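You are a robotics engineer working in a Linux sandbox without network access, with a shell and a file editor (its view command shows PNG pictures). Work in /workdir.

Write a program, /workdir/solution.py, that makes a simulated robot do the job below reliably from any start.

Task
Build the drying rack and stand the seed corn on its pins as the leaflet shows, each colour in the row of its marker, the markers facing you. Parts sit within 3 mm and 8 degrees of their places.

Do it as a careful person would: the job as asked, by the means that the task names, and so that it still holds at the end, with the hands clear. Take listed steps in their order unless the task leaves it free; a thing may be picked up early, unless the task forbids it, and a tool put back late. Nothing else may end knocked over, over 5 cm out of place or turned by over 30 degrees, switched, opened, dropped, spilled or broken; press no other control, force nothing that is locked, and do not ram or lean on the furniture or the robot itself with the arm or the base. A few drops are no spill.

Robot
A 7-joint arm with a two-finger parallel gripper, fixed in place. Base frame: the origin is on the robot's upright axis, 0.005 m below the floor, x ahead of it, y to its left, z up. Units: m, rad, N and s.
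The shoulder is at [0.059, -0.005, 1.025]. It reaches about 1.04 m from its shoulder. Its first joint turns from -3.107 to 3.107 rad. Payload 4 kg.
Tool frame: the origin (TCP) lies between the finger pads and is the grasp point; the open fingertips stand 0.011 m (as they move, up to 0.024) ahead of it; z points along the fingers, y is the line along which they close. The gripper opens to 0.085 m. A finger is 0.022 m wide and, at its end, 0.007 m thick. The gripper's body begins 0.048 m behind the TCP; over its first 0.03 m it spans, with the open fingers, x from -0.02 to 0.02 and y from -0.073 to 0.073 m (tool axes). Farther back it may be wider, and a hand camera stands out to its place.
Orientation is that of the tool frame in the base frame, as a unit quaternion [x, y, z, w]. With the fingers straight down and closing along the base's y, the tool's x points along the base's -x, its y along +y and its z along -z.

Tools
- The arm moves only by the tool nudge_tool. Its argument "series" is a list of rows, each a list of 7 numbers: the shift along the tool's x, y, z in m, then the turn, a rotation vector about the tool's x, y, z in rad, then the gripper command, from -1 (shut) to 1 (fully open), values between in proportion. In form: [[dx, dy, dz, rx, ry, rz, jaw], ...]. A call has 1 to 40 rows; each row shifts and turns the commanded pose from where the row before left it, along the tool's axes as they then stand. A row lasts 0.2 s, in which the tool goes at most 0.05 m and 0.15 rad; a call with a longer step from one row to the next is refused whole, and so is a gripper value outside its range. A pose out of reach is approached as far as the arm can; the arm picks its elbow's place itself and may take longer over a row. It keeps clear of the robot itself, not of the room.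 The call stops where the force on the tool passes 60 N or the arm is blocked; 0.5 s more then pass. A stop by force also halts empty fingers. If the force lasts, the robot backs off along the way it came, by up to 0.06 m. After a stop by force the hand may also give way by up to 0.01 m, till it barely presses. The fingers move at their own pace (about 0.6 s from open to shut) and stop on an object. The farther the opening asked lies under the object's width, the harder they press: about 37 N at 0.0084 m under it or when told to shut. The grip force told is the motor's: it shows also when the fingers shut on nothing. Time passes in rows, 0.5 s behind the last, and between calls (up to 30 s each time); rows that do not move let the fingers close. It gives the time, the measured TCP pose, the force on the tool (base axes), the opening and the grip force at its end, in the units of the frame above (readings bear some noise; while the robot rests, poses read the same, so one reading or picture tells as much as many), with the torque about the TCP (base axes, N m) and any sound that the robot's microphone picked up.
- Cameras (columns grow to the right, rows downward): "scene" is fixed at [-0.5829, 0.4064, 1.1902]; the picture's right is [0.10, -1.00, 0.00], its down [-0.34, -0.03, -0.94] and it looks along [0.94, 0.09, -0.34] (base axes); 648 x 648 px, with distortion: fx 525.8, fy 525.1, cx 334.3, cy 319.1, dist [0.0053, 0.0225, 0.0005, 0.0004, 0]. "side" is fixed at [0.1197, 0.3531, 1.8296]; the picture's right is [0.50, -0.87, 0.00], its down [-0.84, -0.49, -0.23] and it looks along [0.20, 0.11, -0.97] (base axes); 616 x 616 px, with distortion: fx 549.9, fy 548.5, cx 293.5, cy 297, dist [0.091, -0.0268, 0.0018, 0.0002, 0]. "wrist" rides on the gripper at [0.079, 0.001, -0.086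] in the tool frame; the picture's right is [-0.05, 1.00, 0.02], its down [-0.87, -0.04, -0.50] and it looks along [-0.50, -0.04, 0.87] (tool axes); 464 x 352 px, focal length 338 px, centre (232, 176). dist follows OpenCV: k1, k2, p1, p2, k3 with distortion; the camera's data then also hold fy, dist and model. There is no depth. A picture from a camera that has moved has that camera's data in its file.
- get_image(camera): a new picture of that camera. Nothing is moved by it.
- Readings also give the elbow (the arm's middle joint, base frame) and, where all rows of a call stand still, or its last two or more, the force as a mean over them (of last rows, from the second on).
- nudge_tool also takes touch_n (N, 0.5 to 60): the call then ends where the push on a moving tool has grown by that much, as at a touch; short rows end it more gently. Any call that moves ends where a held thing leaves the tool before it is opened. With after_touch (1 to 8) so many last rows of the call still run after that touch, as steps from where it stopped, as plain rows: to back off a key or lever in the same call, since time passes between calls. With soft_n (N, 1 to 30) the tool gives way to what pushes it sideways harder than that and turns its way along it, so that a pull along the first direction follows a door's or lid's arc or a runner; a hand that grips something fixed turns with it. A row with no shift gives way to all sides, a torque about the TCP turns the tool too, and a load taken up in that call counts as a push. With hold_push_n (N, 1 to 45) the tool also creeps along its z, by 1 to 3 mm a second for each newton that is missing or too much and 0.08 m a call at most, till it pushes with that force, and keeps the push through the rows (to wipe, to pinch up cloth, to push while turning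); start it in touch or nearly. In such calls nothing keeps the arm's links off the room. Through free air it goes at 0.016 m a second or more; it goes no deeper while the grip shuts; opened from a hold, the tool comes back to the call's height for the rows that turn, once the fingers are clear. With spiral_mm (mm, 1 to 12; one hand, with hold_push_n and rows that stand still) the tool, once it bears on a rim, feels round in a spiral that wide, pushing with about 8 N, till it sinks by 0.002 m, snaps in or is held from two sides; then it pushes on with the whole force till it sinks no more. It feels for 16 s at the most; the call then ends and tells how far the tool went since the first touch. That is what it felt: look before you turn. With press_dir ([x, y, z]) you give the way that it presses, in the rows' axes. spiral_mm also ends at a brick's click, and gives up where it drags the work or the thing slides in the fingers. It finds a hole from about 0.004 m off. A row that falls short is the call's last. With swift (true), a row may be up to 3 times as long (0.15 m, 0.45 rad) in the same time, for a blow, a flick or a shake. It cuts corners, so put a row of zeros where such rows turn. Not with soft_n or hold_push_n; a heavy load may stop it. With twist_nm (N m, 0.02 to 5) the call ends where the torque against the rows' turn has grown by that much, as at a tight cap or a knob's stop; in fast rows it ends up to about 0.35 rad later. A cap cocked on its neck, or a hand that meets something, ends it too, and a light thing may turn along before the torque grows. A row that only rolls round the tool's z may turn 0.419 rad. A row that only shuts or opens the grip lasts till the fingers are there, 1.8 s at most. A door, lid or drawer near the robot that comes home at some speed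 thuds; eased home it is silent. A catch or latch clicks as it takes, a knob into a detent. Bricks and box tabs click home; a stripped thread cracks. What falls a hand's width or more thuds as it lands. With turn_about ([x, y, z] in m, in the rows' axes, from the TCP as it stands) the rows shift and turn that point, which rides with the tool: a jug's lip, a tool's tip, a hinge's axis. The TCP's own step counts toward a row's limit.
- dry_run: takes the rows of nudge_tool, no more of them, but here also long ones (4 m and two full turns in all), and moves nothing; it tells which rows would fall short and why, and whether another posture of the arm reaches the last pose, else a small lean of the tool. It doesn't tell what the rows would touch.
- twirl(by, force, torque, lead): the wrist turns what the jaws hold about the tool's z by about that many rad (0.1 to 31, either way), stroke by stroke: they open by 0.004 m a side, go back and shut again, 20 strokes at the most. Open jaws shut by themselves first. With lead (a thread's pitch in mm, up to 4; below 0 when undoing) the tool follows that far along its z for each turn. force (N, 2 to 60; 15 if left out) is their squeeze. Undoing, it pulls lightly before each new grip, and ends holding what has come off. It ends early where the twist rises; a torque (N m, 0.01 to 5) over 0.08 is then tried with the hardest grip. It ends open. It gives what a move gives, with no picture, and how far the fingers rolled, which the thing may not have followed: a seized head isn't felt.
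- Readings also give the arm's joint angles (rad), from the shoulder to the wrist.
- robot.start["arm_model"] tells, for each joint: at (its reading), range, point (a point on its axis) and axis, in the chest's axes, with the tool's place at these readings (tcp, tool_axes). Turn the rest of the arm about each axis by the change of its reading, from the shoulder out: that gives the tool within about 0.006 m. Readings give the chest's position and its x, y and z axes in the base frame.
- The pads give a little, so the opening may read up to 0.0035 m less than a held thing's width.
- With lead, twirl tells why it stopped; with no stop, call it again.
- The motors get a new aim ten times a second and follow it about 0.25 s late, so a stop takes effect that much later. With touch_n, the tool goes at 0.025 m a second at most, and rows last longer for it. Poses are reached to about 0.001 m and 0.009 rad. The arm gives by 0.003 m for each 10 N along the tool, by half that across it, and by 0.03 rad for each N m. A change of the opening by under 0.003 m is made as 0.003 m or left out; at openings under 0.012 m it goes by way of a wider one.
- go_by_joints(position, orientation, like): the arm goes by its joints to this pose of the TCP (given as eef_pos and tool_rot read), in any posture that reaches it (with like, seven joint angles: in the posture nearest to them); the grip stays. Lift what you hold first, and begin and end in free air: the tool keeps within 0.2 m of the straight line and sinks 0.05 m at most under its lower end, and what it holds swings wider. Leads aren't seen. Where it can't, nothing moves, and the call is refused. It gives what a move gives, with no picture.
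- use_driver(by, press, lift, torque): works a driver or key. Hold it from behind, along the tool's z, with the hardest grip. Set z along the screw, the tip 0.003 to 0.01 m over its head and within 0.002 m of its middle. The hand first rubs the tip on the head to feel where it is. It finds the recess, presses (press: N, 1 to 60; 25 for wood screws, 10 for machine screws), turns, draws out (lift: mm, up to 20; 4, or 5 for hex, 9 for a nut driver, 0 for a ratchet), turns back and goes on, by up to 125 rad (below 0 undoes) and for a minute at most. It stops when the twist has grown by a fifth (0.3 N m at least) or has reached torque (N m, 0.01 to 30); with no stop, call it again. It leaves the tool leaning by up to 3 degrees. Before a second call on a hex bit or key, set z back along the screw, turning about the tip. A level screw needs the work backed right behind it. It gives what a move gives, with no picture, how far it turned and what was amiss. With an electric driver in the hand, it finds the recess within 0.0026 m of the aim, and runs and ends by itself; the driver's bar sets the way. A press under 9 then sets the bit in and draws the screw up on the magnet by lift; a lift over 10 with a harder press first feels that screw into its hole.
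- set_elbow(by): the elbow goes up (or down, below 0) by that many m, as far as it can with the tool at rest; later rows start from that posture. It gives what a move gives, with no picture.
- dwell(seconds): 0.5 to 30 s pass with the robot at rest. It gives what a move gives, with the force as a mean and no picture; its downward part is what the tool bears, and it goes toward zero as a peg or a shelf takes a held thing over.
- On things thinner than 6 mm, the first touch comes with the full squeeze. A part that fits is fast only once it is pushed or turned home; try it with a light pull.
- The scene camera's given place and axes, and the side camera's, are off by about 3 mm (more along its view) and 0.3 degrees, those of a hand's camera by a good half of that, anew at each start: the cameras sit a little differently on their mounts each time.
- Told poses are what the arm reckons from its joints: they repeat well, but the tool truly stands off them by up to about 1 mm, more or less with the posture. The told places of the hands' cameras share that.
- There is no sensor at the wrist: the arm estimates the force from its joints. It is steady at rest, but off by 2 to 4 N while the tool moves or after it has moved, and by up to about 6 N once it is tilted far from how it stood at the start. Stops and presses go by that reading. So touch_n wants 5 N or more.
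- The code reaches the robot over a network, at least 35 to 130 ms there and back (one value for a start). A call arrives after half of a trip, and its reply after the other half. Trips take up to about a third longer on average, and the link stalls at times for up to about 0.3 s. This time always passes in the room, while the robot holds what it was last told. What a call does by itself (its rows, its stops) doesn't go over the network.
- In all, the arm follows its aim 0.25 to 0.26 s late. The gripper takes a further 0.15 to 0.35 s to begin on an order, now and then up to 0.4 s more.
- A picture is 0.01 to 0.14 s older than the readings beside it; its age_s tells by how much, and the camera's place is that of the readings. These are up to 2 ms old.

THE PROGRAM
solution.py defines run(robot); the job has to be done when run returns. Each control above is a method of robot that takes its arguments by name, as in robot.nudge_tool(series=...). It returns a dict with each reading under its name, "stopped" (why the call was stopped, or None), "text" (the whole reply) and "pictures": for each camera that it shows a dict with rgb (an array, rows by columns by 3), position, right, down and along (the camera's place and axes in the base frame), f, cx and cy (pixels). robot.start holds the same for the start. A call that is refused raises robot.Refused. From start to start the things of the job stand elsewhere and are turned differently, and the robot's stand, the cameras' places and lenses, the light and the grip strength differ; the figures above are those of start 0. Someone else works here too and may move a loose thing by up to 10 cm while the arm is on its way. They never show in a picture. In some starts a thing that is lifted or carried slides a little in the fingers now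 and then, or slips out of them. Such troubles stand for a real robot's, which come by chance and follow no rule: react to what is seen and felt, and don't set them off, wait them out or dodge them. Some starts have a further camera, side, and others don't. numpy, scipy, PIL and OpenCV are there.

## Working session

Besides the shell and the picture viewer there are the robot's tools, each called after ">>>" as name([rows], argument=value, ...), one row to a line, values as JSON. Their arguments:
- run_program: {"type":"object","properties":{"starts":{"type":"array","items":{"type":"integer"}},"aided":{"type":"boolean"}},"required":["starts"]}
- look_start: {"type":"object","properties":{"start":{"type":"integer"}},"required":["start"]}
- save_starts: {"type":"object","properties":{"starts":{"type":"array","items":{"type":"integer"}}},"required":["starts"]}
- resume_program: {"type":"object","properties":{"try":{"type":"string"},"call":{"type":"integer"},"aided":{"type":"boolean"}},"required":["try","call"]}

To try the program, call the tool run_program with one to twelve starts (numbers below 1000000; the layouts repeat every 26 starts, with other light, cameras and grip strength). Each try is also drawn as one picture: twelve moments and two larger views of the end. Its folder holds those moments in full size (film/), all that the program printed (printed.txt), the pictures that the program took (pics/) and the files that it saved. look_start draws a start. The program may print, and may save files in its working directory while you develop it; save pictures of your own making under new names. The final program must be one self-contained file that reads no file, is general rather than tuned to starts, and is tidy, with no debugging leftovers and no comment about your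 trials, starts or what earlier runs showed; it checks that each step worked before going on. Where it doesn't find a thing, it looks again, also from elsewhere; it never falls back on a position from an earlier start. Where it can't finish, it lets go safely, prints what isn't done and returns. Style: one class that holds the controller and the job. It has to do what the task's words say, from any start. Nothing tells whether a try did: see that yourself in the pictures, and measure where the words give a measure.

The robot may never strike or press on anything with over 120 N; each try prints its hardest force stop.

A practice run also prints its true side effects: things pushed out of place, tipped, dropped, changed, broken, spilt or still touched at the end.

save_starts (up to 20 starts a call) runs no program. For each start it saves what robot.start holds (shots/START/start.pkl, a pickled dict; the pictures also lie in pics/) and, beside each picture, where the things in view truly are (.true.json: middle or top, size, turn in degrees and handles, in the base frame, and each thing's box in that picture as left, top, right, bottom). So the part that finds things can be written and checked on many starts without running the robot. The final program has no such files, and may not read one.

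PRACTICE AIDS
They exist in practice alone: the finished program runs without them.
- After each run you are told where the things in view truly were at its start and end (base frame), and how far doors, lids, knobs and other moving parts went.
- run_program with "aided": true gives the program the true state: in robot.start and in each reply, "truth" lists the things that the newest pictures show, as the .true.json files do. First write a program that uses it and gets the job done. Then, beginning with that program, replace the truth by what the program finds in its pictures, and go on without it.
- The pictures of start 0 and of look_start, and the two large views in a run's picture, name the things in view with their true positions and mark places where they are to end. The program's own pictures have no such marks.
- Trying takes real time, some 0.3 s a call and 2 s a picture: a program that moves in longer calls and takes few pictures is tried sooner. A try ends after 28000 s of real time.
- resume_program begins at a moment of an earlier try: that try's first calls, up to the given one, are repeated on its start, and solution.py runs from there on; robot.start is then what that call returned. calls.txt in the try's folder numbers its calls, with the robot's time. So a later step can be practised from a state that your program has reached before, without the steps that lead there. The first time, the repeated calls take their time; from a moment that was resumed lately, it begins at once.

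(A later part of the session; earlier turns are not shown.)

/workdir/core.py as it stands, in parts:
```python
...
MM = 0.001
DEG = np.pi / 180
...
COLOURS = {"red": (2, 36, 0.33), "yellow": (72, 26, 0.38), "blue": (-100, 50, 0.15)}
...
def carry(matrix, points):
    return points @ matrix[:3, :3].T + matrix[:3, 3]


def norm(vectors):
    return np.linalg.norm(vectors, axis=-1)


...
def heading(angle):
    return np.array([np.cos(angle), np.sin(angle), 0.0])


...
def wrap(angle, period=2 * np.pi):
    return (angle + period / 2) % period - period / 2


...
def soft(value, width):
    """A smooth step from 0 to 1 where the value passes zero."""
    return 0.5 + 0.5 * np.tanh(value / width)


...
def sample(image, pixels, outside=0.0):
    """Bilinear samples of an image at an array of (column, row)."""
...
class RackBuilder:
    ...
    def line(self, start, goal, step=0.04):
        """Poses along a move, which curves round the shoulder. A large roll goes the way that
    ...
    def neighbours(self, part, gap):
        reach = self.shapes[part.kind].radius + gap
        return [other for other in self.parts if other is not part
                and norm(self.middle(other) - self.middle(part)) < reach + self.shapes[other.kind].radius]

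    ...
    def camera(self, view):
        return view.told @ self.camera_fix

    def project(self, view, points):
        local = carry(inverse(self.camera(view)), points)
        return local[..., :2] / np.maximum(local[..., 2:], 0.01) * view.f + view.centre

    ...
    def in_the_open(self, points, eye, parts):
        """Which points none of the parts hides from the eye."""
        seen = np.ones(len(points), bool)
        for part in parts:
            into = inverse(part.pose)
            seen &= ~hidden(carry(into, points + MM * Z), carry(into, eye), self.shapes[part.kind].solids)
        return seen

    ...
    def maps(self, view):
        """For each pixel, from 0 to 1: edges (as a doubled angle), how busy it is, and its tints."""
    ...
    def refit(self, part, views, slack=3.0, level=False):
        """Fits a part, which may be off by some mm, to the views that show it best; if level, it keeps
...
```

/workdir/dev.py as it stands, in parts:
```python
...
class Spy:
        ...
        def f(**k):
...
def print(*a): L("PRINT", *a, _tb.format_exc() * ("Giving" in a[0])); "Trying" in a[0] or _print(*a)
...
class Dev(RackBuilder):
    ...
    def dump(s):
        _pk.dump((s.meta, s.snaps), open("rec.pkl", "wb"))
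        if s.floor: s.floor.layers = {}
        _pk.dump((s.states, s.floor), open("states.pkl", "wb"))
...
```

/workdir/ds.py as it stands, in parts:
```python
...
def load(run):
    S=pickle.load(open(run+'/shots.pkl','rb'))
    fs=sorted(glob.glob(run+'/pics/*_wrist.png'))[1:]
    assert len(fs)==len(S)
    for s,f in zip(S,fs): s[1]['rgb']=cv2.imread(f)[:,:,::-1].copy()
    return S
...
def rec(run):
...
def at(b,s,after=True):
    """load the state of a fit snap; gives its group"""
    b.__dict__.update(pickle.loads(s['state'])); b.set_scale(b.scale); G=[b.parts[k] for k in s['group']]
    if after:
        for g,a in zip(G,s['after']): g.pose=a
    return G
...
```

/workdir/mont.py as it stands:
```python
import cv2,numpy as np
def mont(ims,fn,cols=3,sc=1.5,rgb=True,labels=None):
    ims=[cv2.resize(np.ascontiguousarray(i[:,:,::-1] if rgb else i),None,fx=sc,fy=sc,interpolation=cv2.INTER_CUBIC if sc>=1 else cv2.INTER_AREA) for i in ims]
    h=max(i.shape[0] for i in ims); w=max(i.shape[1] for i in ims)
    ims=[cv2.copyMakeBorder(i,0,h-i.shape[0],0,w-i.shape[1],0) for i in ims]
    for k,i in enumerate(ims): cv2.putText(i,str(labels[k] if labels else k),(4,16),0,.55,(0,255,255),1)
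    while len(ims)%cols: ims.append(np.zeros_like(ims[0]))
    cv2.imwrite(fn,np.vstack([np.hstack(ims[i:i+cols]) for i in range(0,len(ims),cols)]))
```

View /workdir/v/a.png

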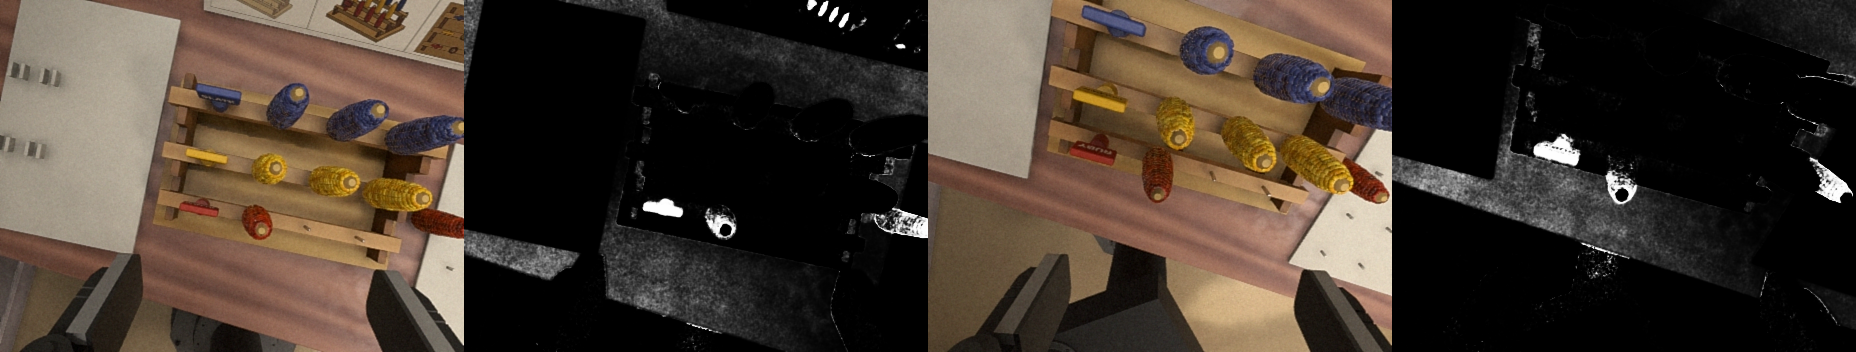

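```bash
cd /workdir && export OMP_NUM_THREADS=1 && cat > t_hue3.py <<'E'
from ds import *
D=pickle.load(open('hue.pkl','rb')); out={}
for key,(w,S0,r) in D.items():
    b,V,snaps=rec(r)
    c=[s for s in snaps if s['who']==['track_rack','find_rack'] and s['r']>.6 and (key!='2036' or s['n']<800)]
    if not c: continue
    s=max(c,key=lambda s:len(s['group'])); G=at(b,s); S={}
    for i in s['views']:
        v=V[i]; eye=b.camera(v)[:3,3]
        for p in G:
            own=b.shapes[p.kind].core
            if p.kind=='ear': own=np.array([(x,y,z) for x in(-7,0,7) for y in(-7,0,7) for z in (5,12,20,30,40,50)])*MM
            if p.kind=='side': own=np.array([(x,0,z) for x in range(-70,80,10) for z in (15,25,30)])*MM
            P=carry(p.pose,own); u=b.project(v,P); ok=(sample(v.free,u)>.99)&b.in_the_open(P,eye,b.neighbours(p,.1))
            if p.kind=='ear': ok&=norm(u-b.project(v,carry(p.pose,93*b.mm*Z)))>10
            S.setdefault((p.kind,p.colour),[]).append(sample(v.rgb,u)[ok])
    out[key]=(w,{k:np.vstack(x) for k,x in S.items()},S0)
pickle.dump(out,open('hue3.pkl','wb'))
E
python3 t_hue3.py; cat > t_hue4.py <<'E'
from ds import *
D=pickle.load(open('hue3.pkl','rb'))
def ab(px,w):
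    r,g,b=np.log((px+8)/(w+8)).T; return r-g,g-b
ims=[]
for sel in (list(D),['2036'],['45','53','54']):
    im=np.full((620,560,3),255,'u1'); T=lambda a,c:(int(130+a*300),int(440-c*300))
    for k,col in ((('base','wood'),(200,200,200)),(('rail','wood'),(120,200,120)),(('side','wood'),(60,60,60)),(('ear','yellow'),(0,200,230)),(('marker','yellow'),(0,150,200)),(('ear','red'),(0,0,255)),(('marker','red'),(200,0,200)),(('ear','blue'),(255,0,0)),(('marker','blue'),(255,150,0))):
        for s in sel:
            if k in D[s][1]:
                for a,c in zip(*ab(D[s][1][k][::2 if len(sel)>5 else 1],D[s][0])): cv2.circle(im,T(a,c),0 if len(sel)>5 else 1,col,-1)
    for h in (-34,0,38,46,55,98): cv2.line(im,T(0,0),T(*1.4*heading(h*DEG)[:2]),(0,0,0),1); cv2.putText(im,str(h),T(*1.3*heading(h*DEG)[:2]),0,.4,(0,0,0))
    for d in (.15,.33,.5): cv2.circle(im,T(0,0),int(d*300),(0,0,0),1)
    ims.append(im)
cv2.imwrite('v/a.png',np.hstack(ims))
E
python3 t_hue4.py
```

```text
(no output)
```

View /workdir/v/a.png

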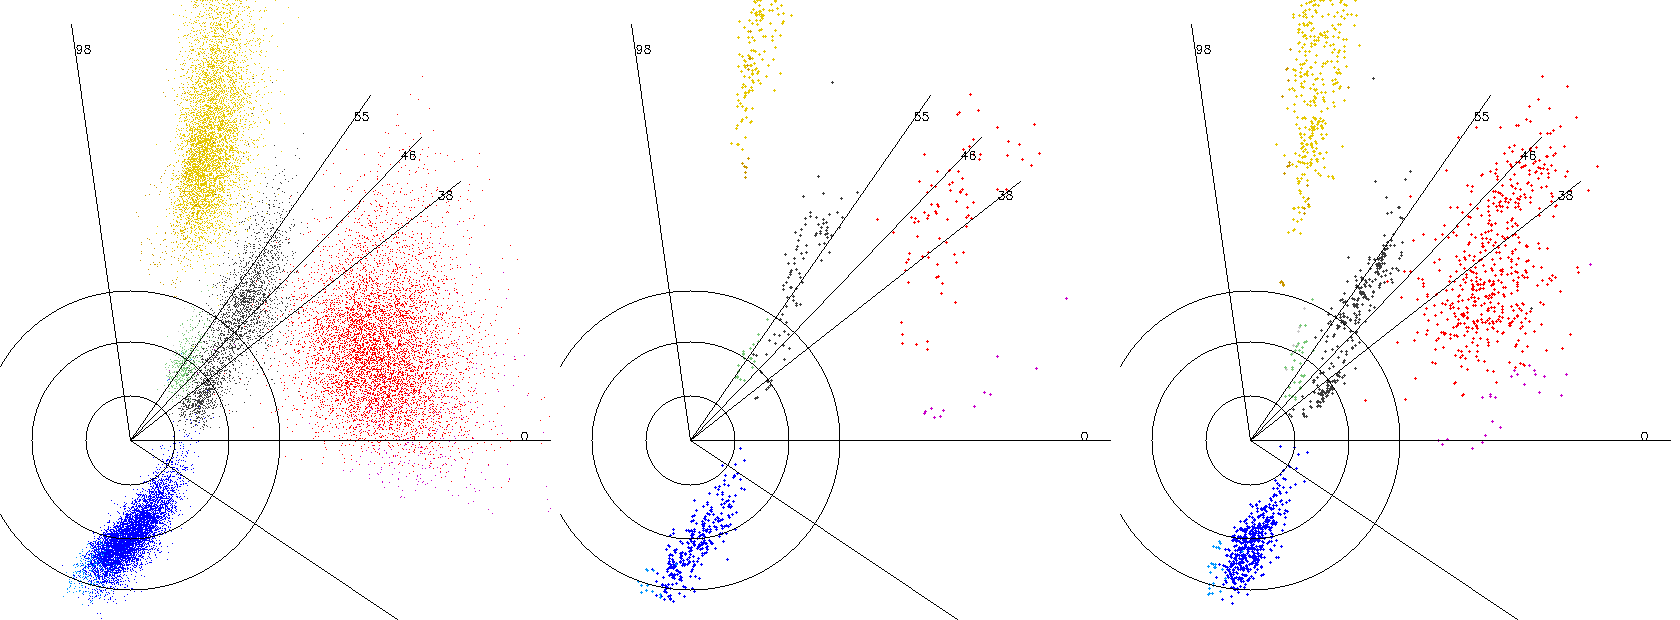

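```bash
cd /workdir && export OMP_NUM_THREADS=1 && cat > t_hue5.py <<'E'
from ds import *
import core,sys
D=pickle.load(open('hue.pkl','rb')); R={}
VAR={'old':(0,dict(red=(2,36,.33),yellow=(72,26,.38),blue=(-100,50,.15))),
     'A':(1,dict(red=(0,65,.46),yellow=(76,26,.38),blue=(-95,65,.14))),
     'B':(1,dict(red=(0,60,.40),yellow=(78,24,.36),blue=(-90,65,.12)))}
def recolour(b,v,cos,C):
    m=b.maps(v); r,g,u=np.log((v.rgb+8)/(b.white+8)).astype('f4').transpose(2,0,1); hue,depth=np.arctan2(g-u,r-g)/DEG,np.hypot(g-u,r-g)
    for c,(h,l,d) in C.items():
        off=abs(wrap(hue-h,360)); m[c]=(soft(l-off,6)*soft(depth*(np.cos(off*DEG) if cos else 1)/d-1,.25)).astype('f4')
keys=list(D)[int(sys.argv[1])::2]
for key in keys:
    r=D[key][2]; b,V,snaps=rec(r)
    c=[s for s in snaps if s['who']==['track_rack','find_rack'] and s['r']>.6 and (key!='2036' or s['n']<800)]
    if not c: continue
    for where,s,ids in (('survey',c[0],range(9,23)),('rack',max(c,key=lambda s:len(s['group'])),None)):
        at(b,s); views=[V[i] for i in ids or s['views']]
        for name,var in VAR.items():
            for v in views: recolour(b,v,*var)
            for p in b.parts:
                if p.colour in COLOURS and bool(p.seat)==(where=='rack'):
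                    p0=p.pose; R.setdefault((where,p.kind,p.colour),{}).setdefault(name,[]).append((b.refit(p,views),key)); p.pose=p0
pickle.dump(R,open('o%s'%sys.argv[1],'wb'))
E
python3 t_hue5.py 0 & python3 t_hue5.py 1; wait; python3 - <<'E'
import pickle,numpy as np
A,B=(pickle.load(open('/workdir/o%d'%i,'rb')) for i in (0,1))
for k in sorted(A):
    o=[]
    for n in A[k]:
        x=sorted(A[k][n]+B[k][n]); o.append('%s mean %.3f p5 %.2f low %s'%(n,np.mean([a for a,_ in x]),x[len(x)//20][0],' '.join('%.2f(%s)'%a for a in x[:2])))
    print(*k,'|',' | '.join(o))
E
```

```text
rack ear blue | old mean 0.794 p5 0.70 low 0.64(33) 0.64(56) | A mean 0.797 p5 0.71 low 0.65(56) 0.67(56) | B mean 0.817 p5 0.74 low 0.67(33) 0.70(56)
rack ear red | old mean 0.809 p5 0.60 low 0.44(54) 0.46(2036) | A mean 0.841 p5 0.78 low 0.76(2028) 0.77(28) | B mean 0.852 p5 0.79 low 0.76(2028) 0.77(28)
rack ear yellow | old mean 0.809 p5 0.71 low 0.64(2046) 0.69(2041) | A mean 0.823 p5 0.74 low 0.65(2046) 0.68(76) | B mean 0.830 p5 0.75 low 0.66(2046) 0.69(76)
rack marker blue | old mean 0.840 p5 0.78 low 0.26(39) 0.76(75) | A mean 0.841 p5 0.78 low 0.25(39) 0.76(75) | B mean 0.844 p5 0.78 low 0.24(39) 0.76(75)
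rack marker red | old mean 0.852 p5 0.80 low 0.39(43) 0.80(56) | A mean 0.845 p5 0.81 low 0.36(43) 0.80(56) | B mean 0.850 p5 0.80 low 0.37(43) 0.79(2046)
rack marker yellow | old mean 0.857 p5 0.80 low 0.79(56) 0.80(83) | A mean 0.857 p5 0.81 low 0.78(56) 0.80(83) | B mean 0.858 p5 0.81 low 0.79(56) 0.81(83)
survey ear blue | old mean 0.818 p5 0.75 low 0.69(56) 0.72(56) | A mean 0.821 p5 0.75 low 0.71(56) 0.72(51) | B mean 0.837 p5 0.78 low 0.75(51) 0.75(2049)
survey ear red | old mean 0.852 p5 0.78 low 0.66(2036) 0.67(83) | A mean 0.804 p5 0.72 low 0.56(36) 0.59(56) | B mean 0.841 p5 0.79 low 0.66(36) 0.69(56)
survey ear yellow | old mean 0.873 p5 0.73 low 0.63(76) 0.65(2046) | A mean 0.876 p5 0.74 low 0.63(76) 0.65(2046) | B mean 0.875 p5 0.73 low 0.63(76) 0.66(2046)
survey marker blue | old mean 0.833 p5 0.76 low 0.66(71) 0.74(2035) | A mean 0.835 p5 0.76 low 0.65(71) 0.74(2035) | B mean 0.842 p5 0.76 low 0.66(71) 0.74(2035)
survey marker red | old mean 0.843 p5 0.78 low 0.77(2046) 0.77(64) | A mean 0.816 p5 0.71 low 0.66(64) 0.67(65) | B mean 0.833 p5 0.75 low 0.72(65) 0.73(64)
survey marker yellow | old mean 0.836 p5 0.77 low 0.75(75) 0.76(52) | A mean 0.834 p5 0.76 low 0.74(52) 0.75(75) | B mean 0.834 p5 0.78 low 0.73(52) 0.75(75)
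```

```bash
cd /workdir && ls && wc -l src/*.py
```

```text
b2.py
b_hold.py
brief.sh
core.py
dev.py
ds.py
e.py
e1.py
e2.py
e3.py
e4.py
ed.py
ends.py
exp.py
exp0.py
hue.pkl
hue3.pkl
last.py
lib0.py
lint.py
loose.py
mk.py
mk_hold.py
mont.py
o0
o1
pics
res.py
runs
seg.sh
shots
show.py
solution.py
solution_022.py
src
src_015
src_021
src_022
start0
stats.py
t.py
t1.py
t2.py
t_cal.py
t_col.py
t_fall.py
t_fing.py
t_first.py
t_flat.py
t_geo.py
t_hold.py
t_hold2.py
t_hue.py
t_hue2.py
t_hue3.py
t_hue4.py
t_hue5.py
t_leaf.py
t_lean.py
t_mem.py
t_moves.py
t_off.py
t_plan.py
t_rail.py
t_side.py
t_side2.py
t_spin.py
t_tilts.py
t_why.py
t_wood.py
t_z.py
tr.py
v
verify.py
x_drop.py
x_drop2.py
x_hook.py
x_spin.py
  237 src/00_head.py
  182 src/10_motion.py
  134 src/20_shapes.py
  215 src/30_fit.py
  166 src/40_find.py
  242 src/50_scene.py
  195 src/60_plan.py
  408 src/70_job.py
 1779 total
```

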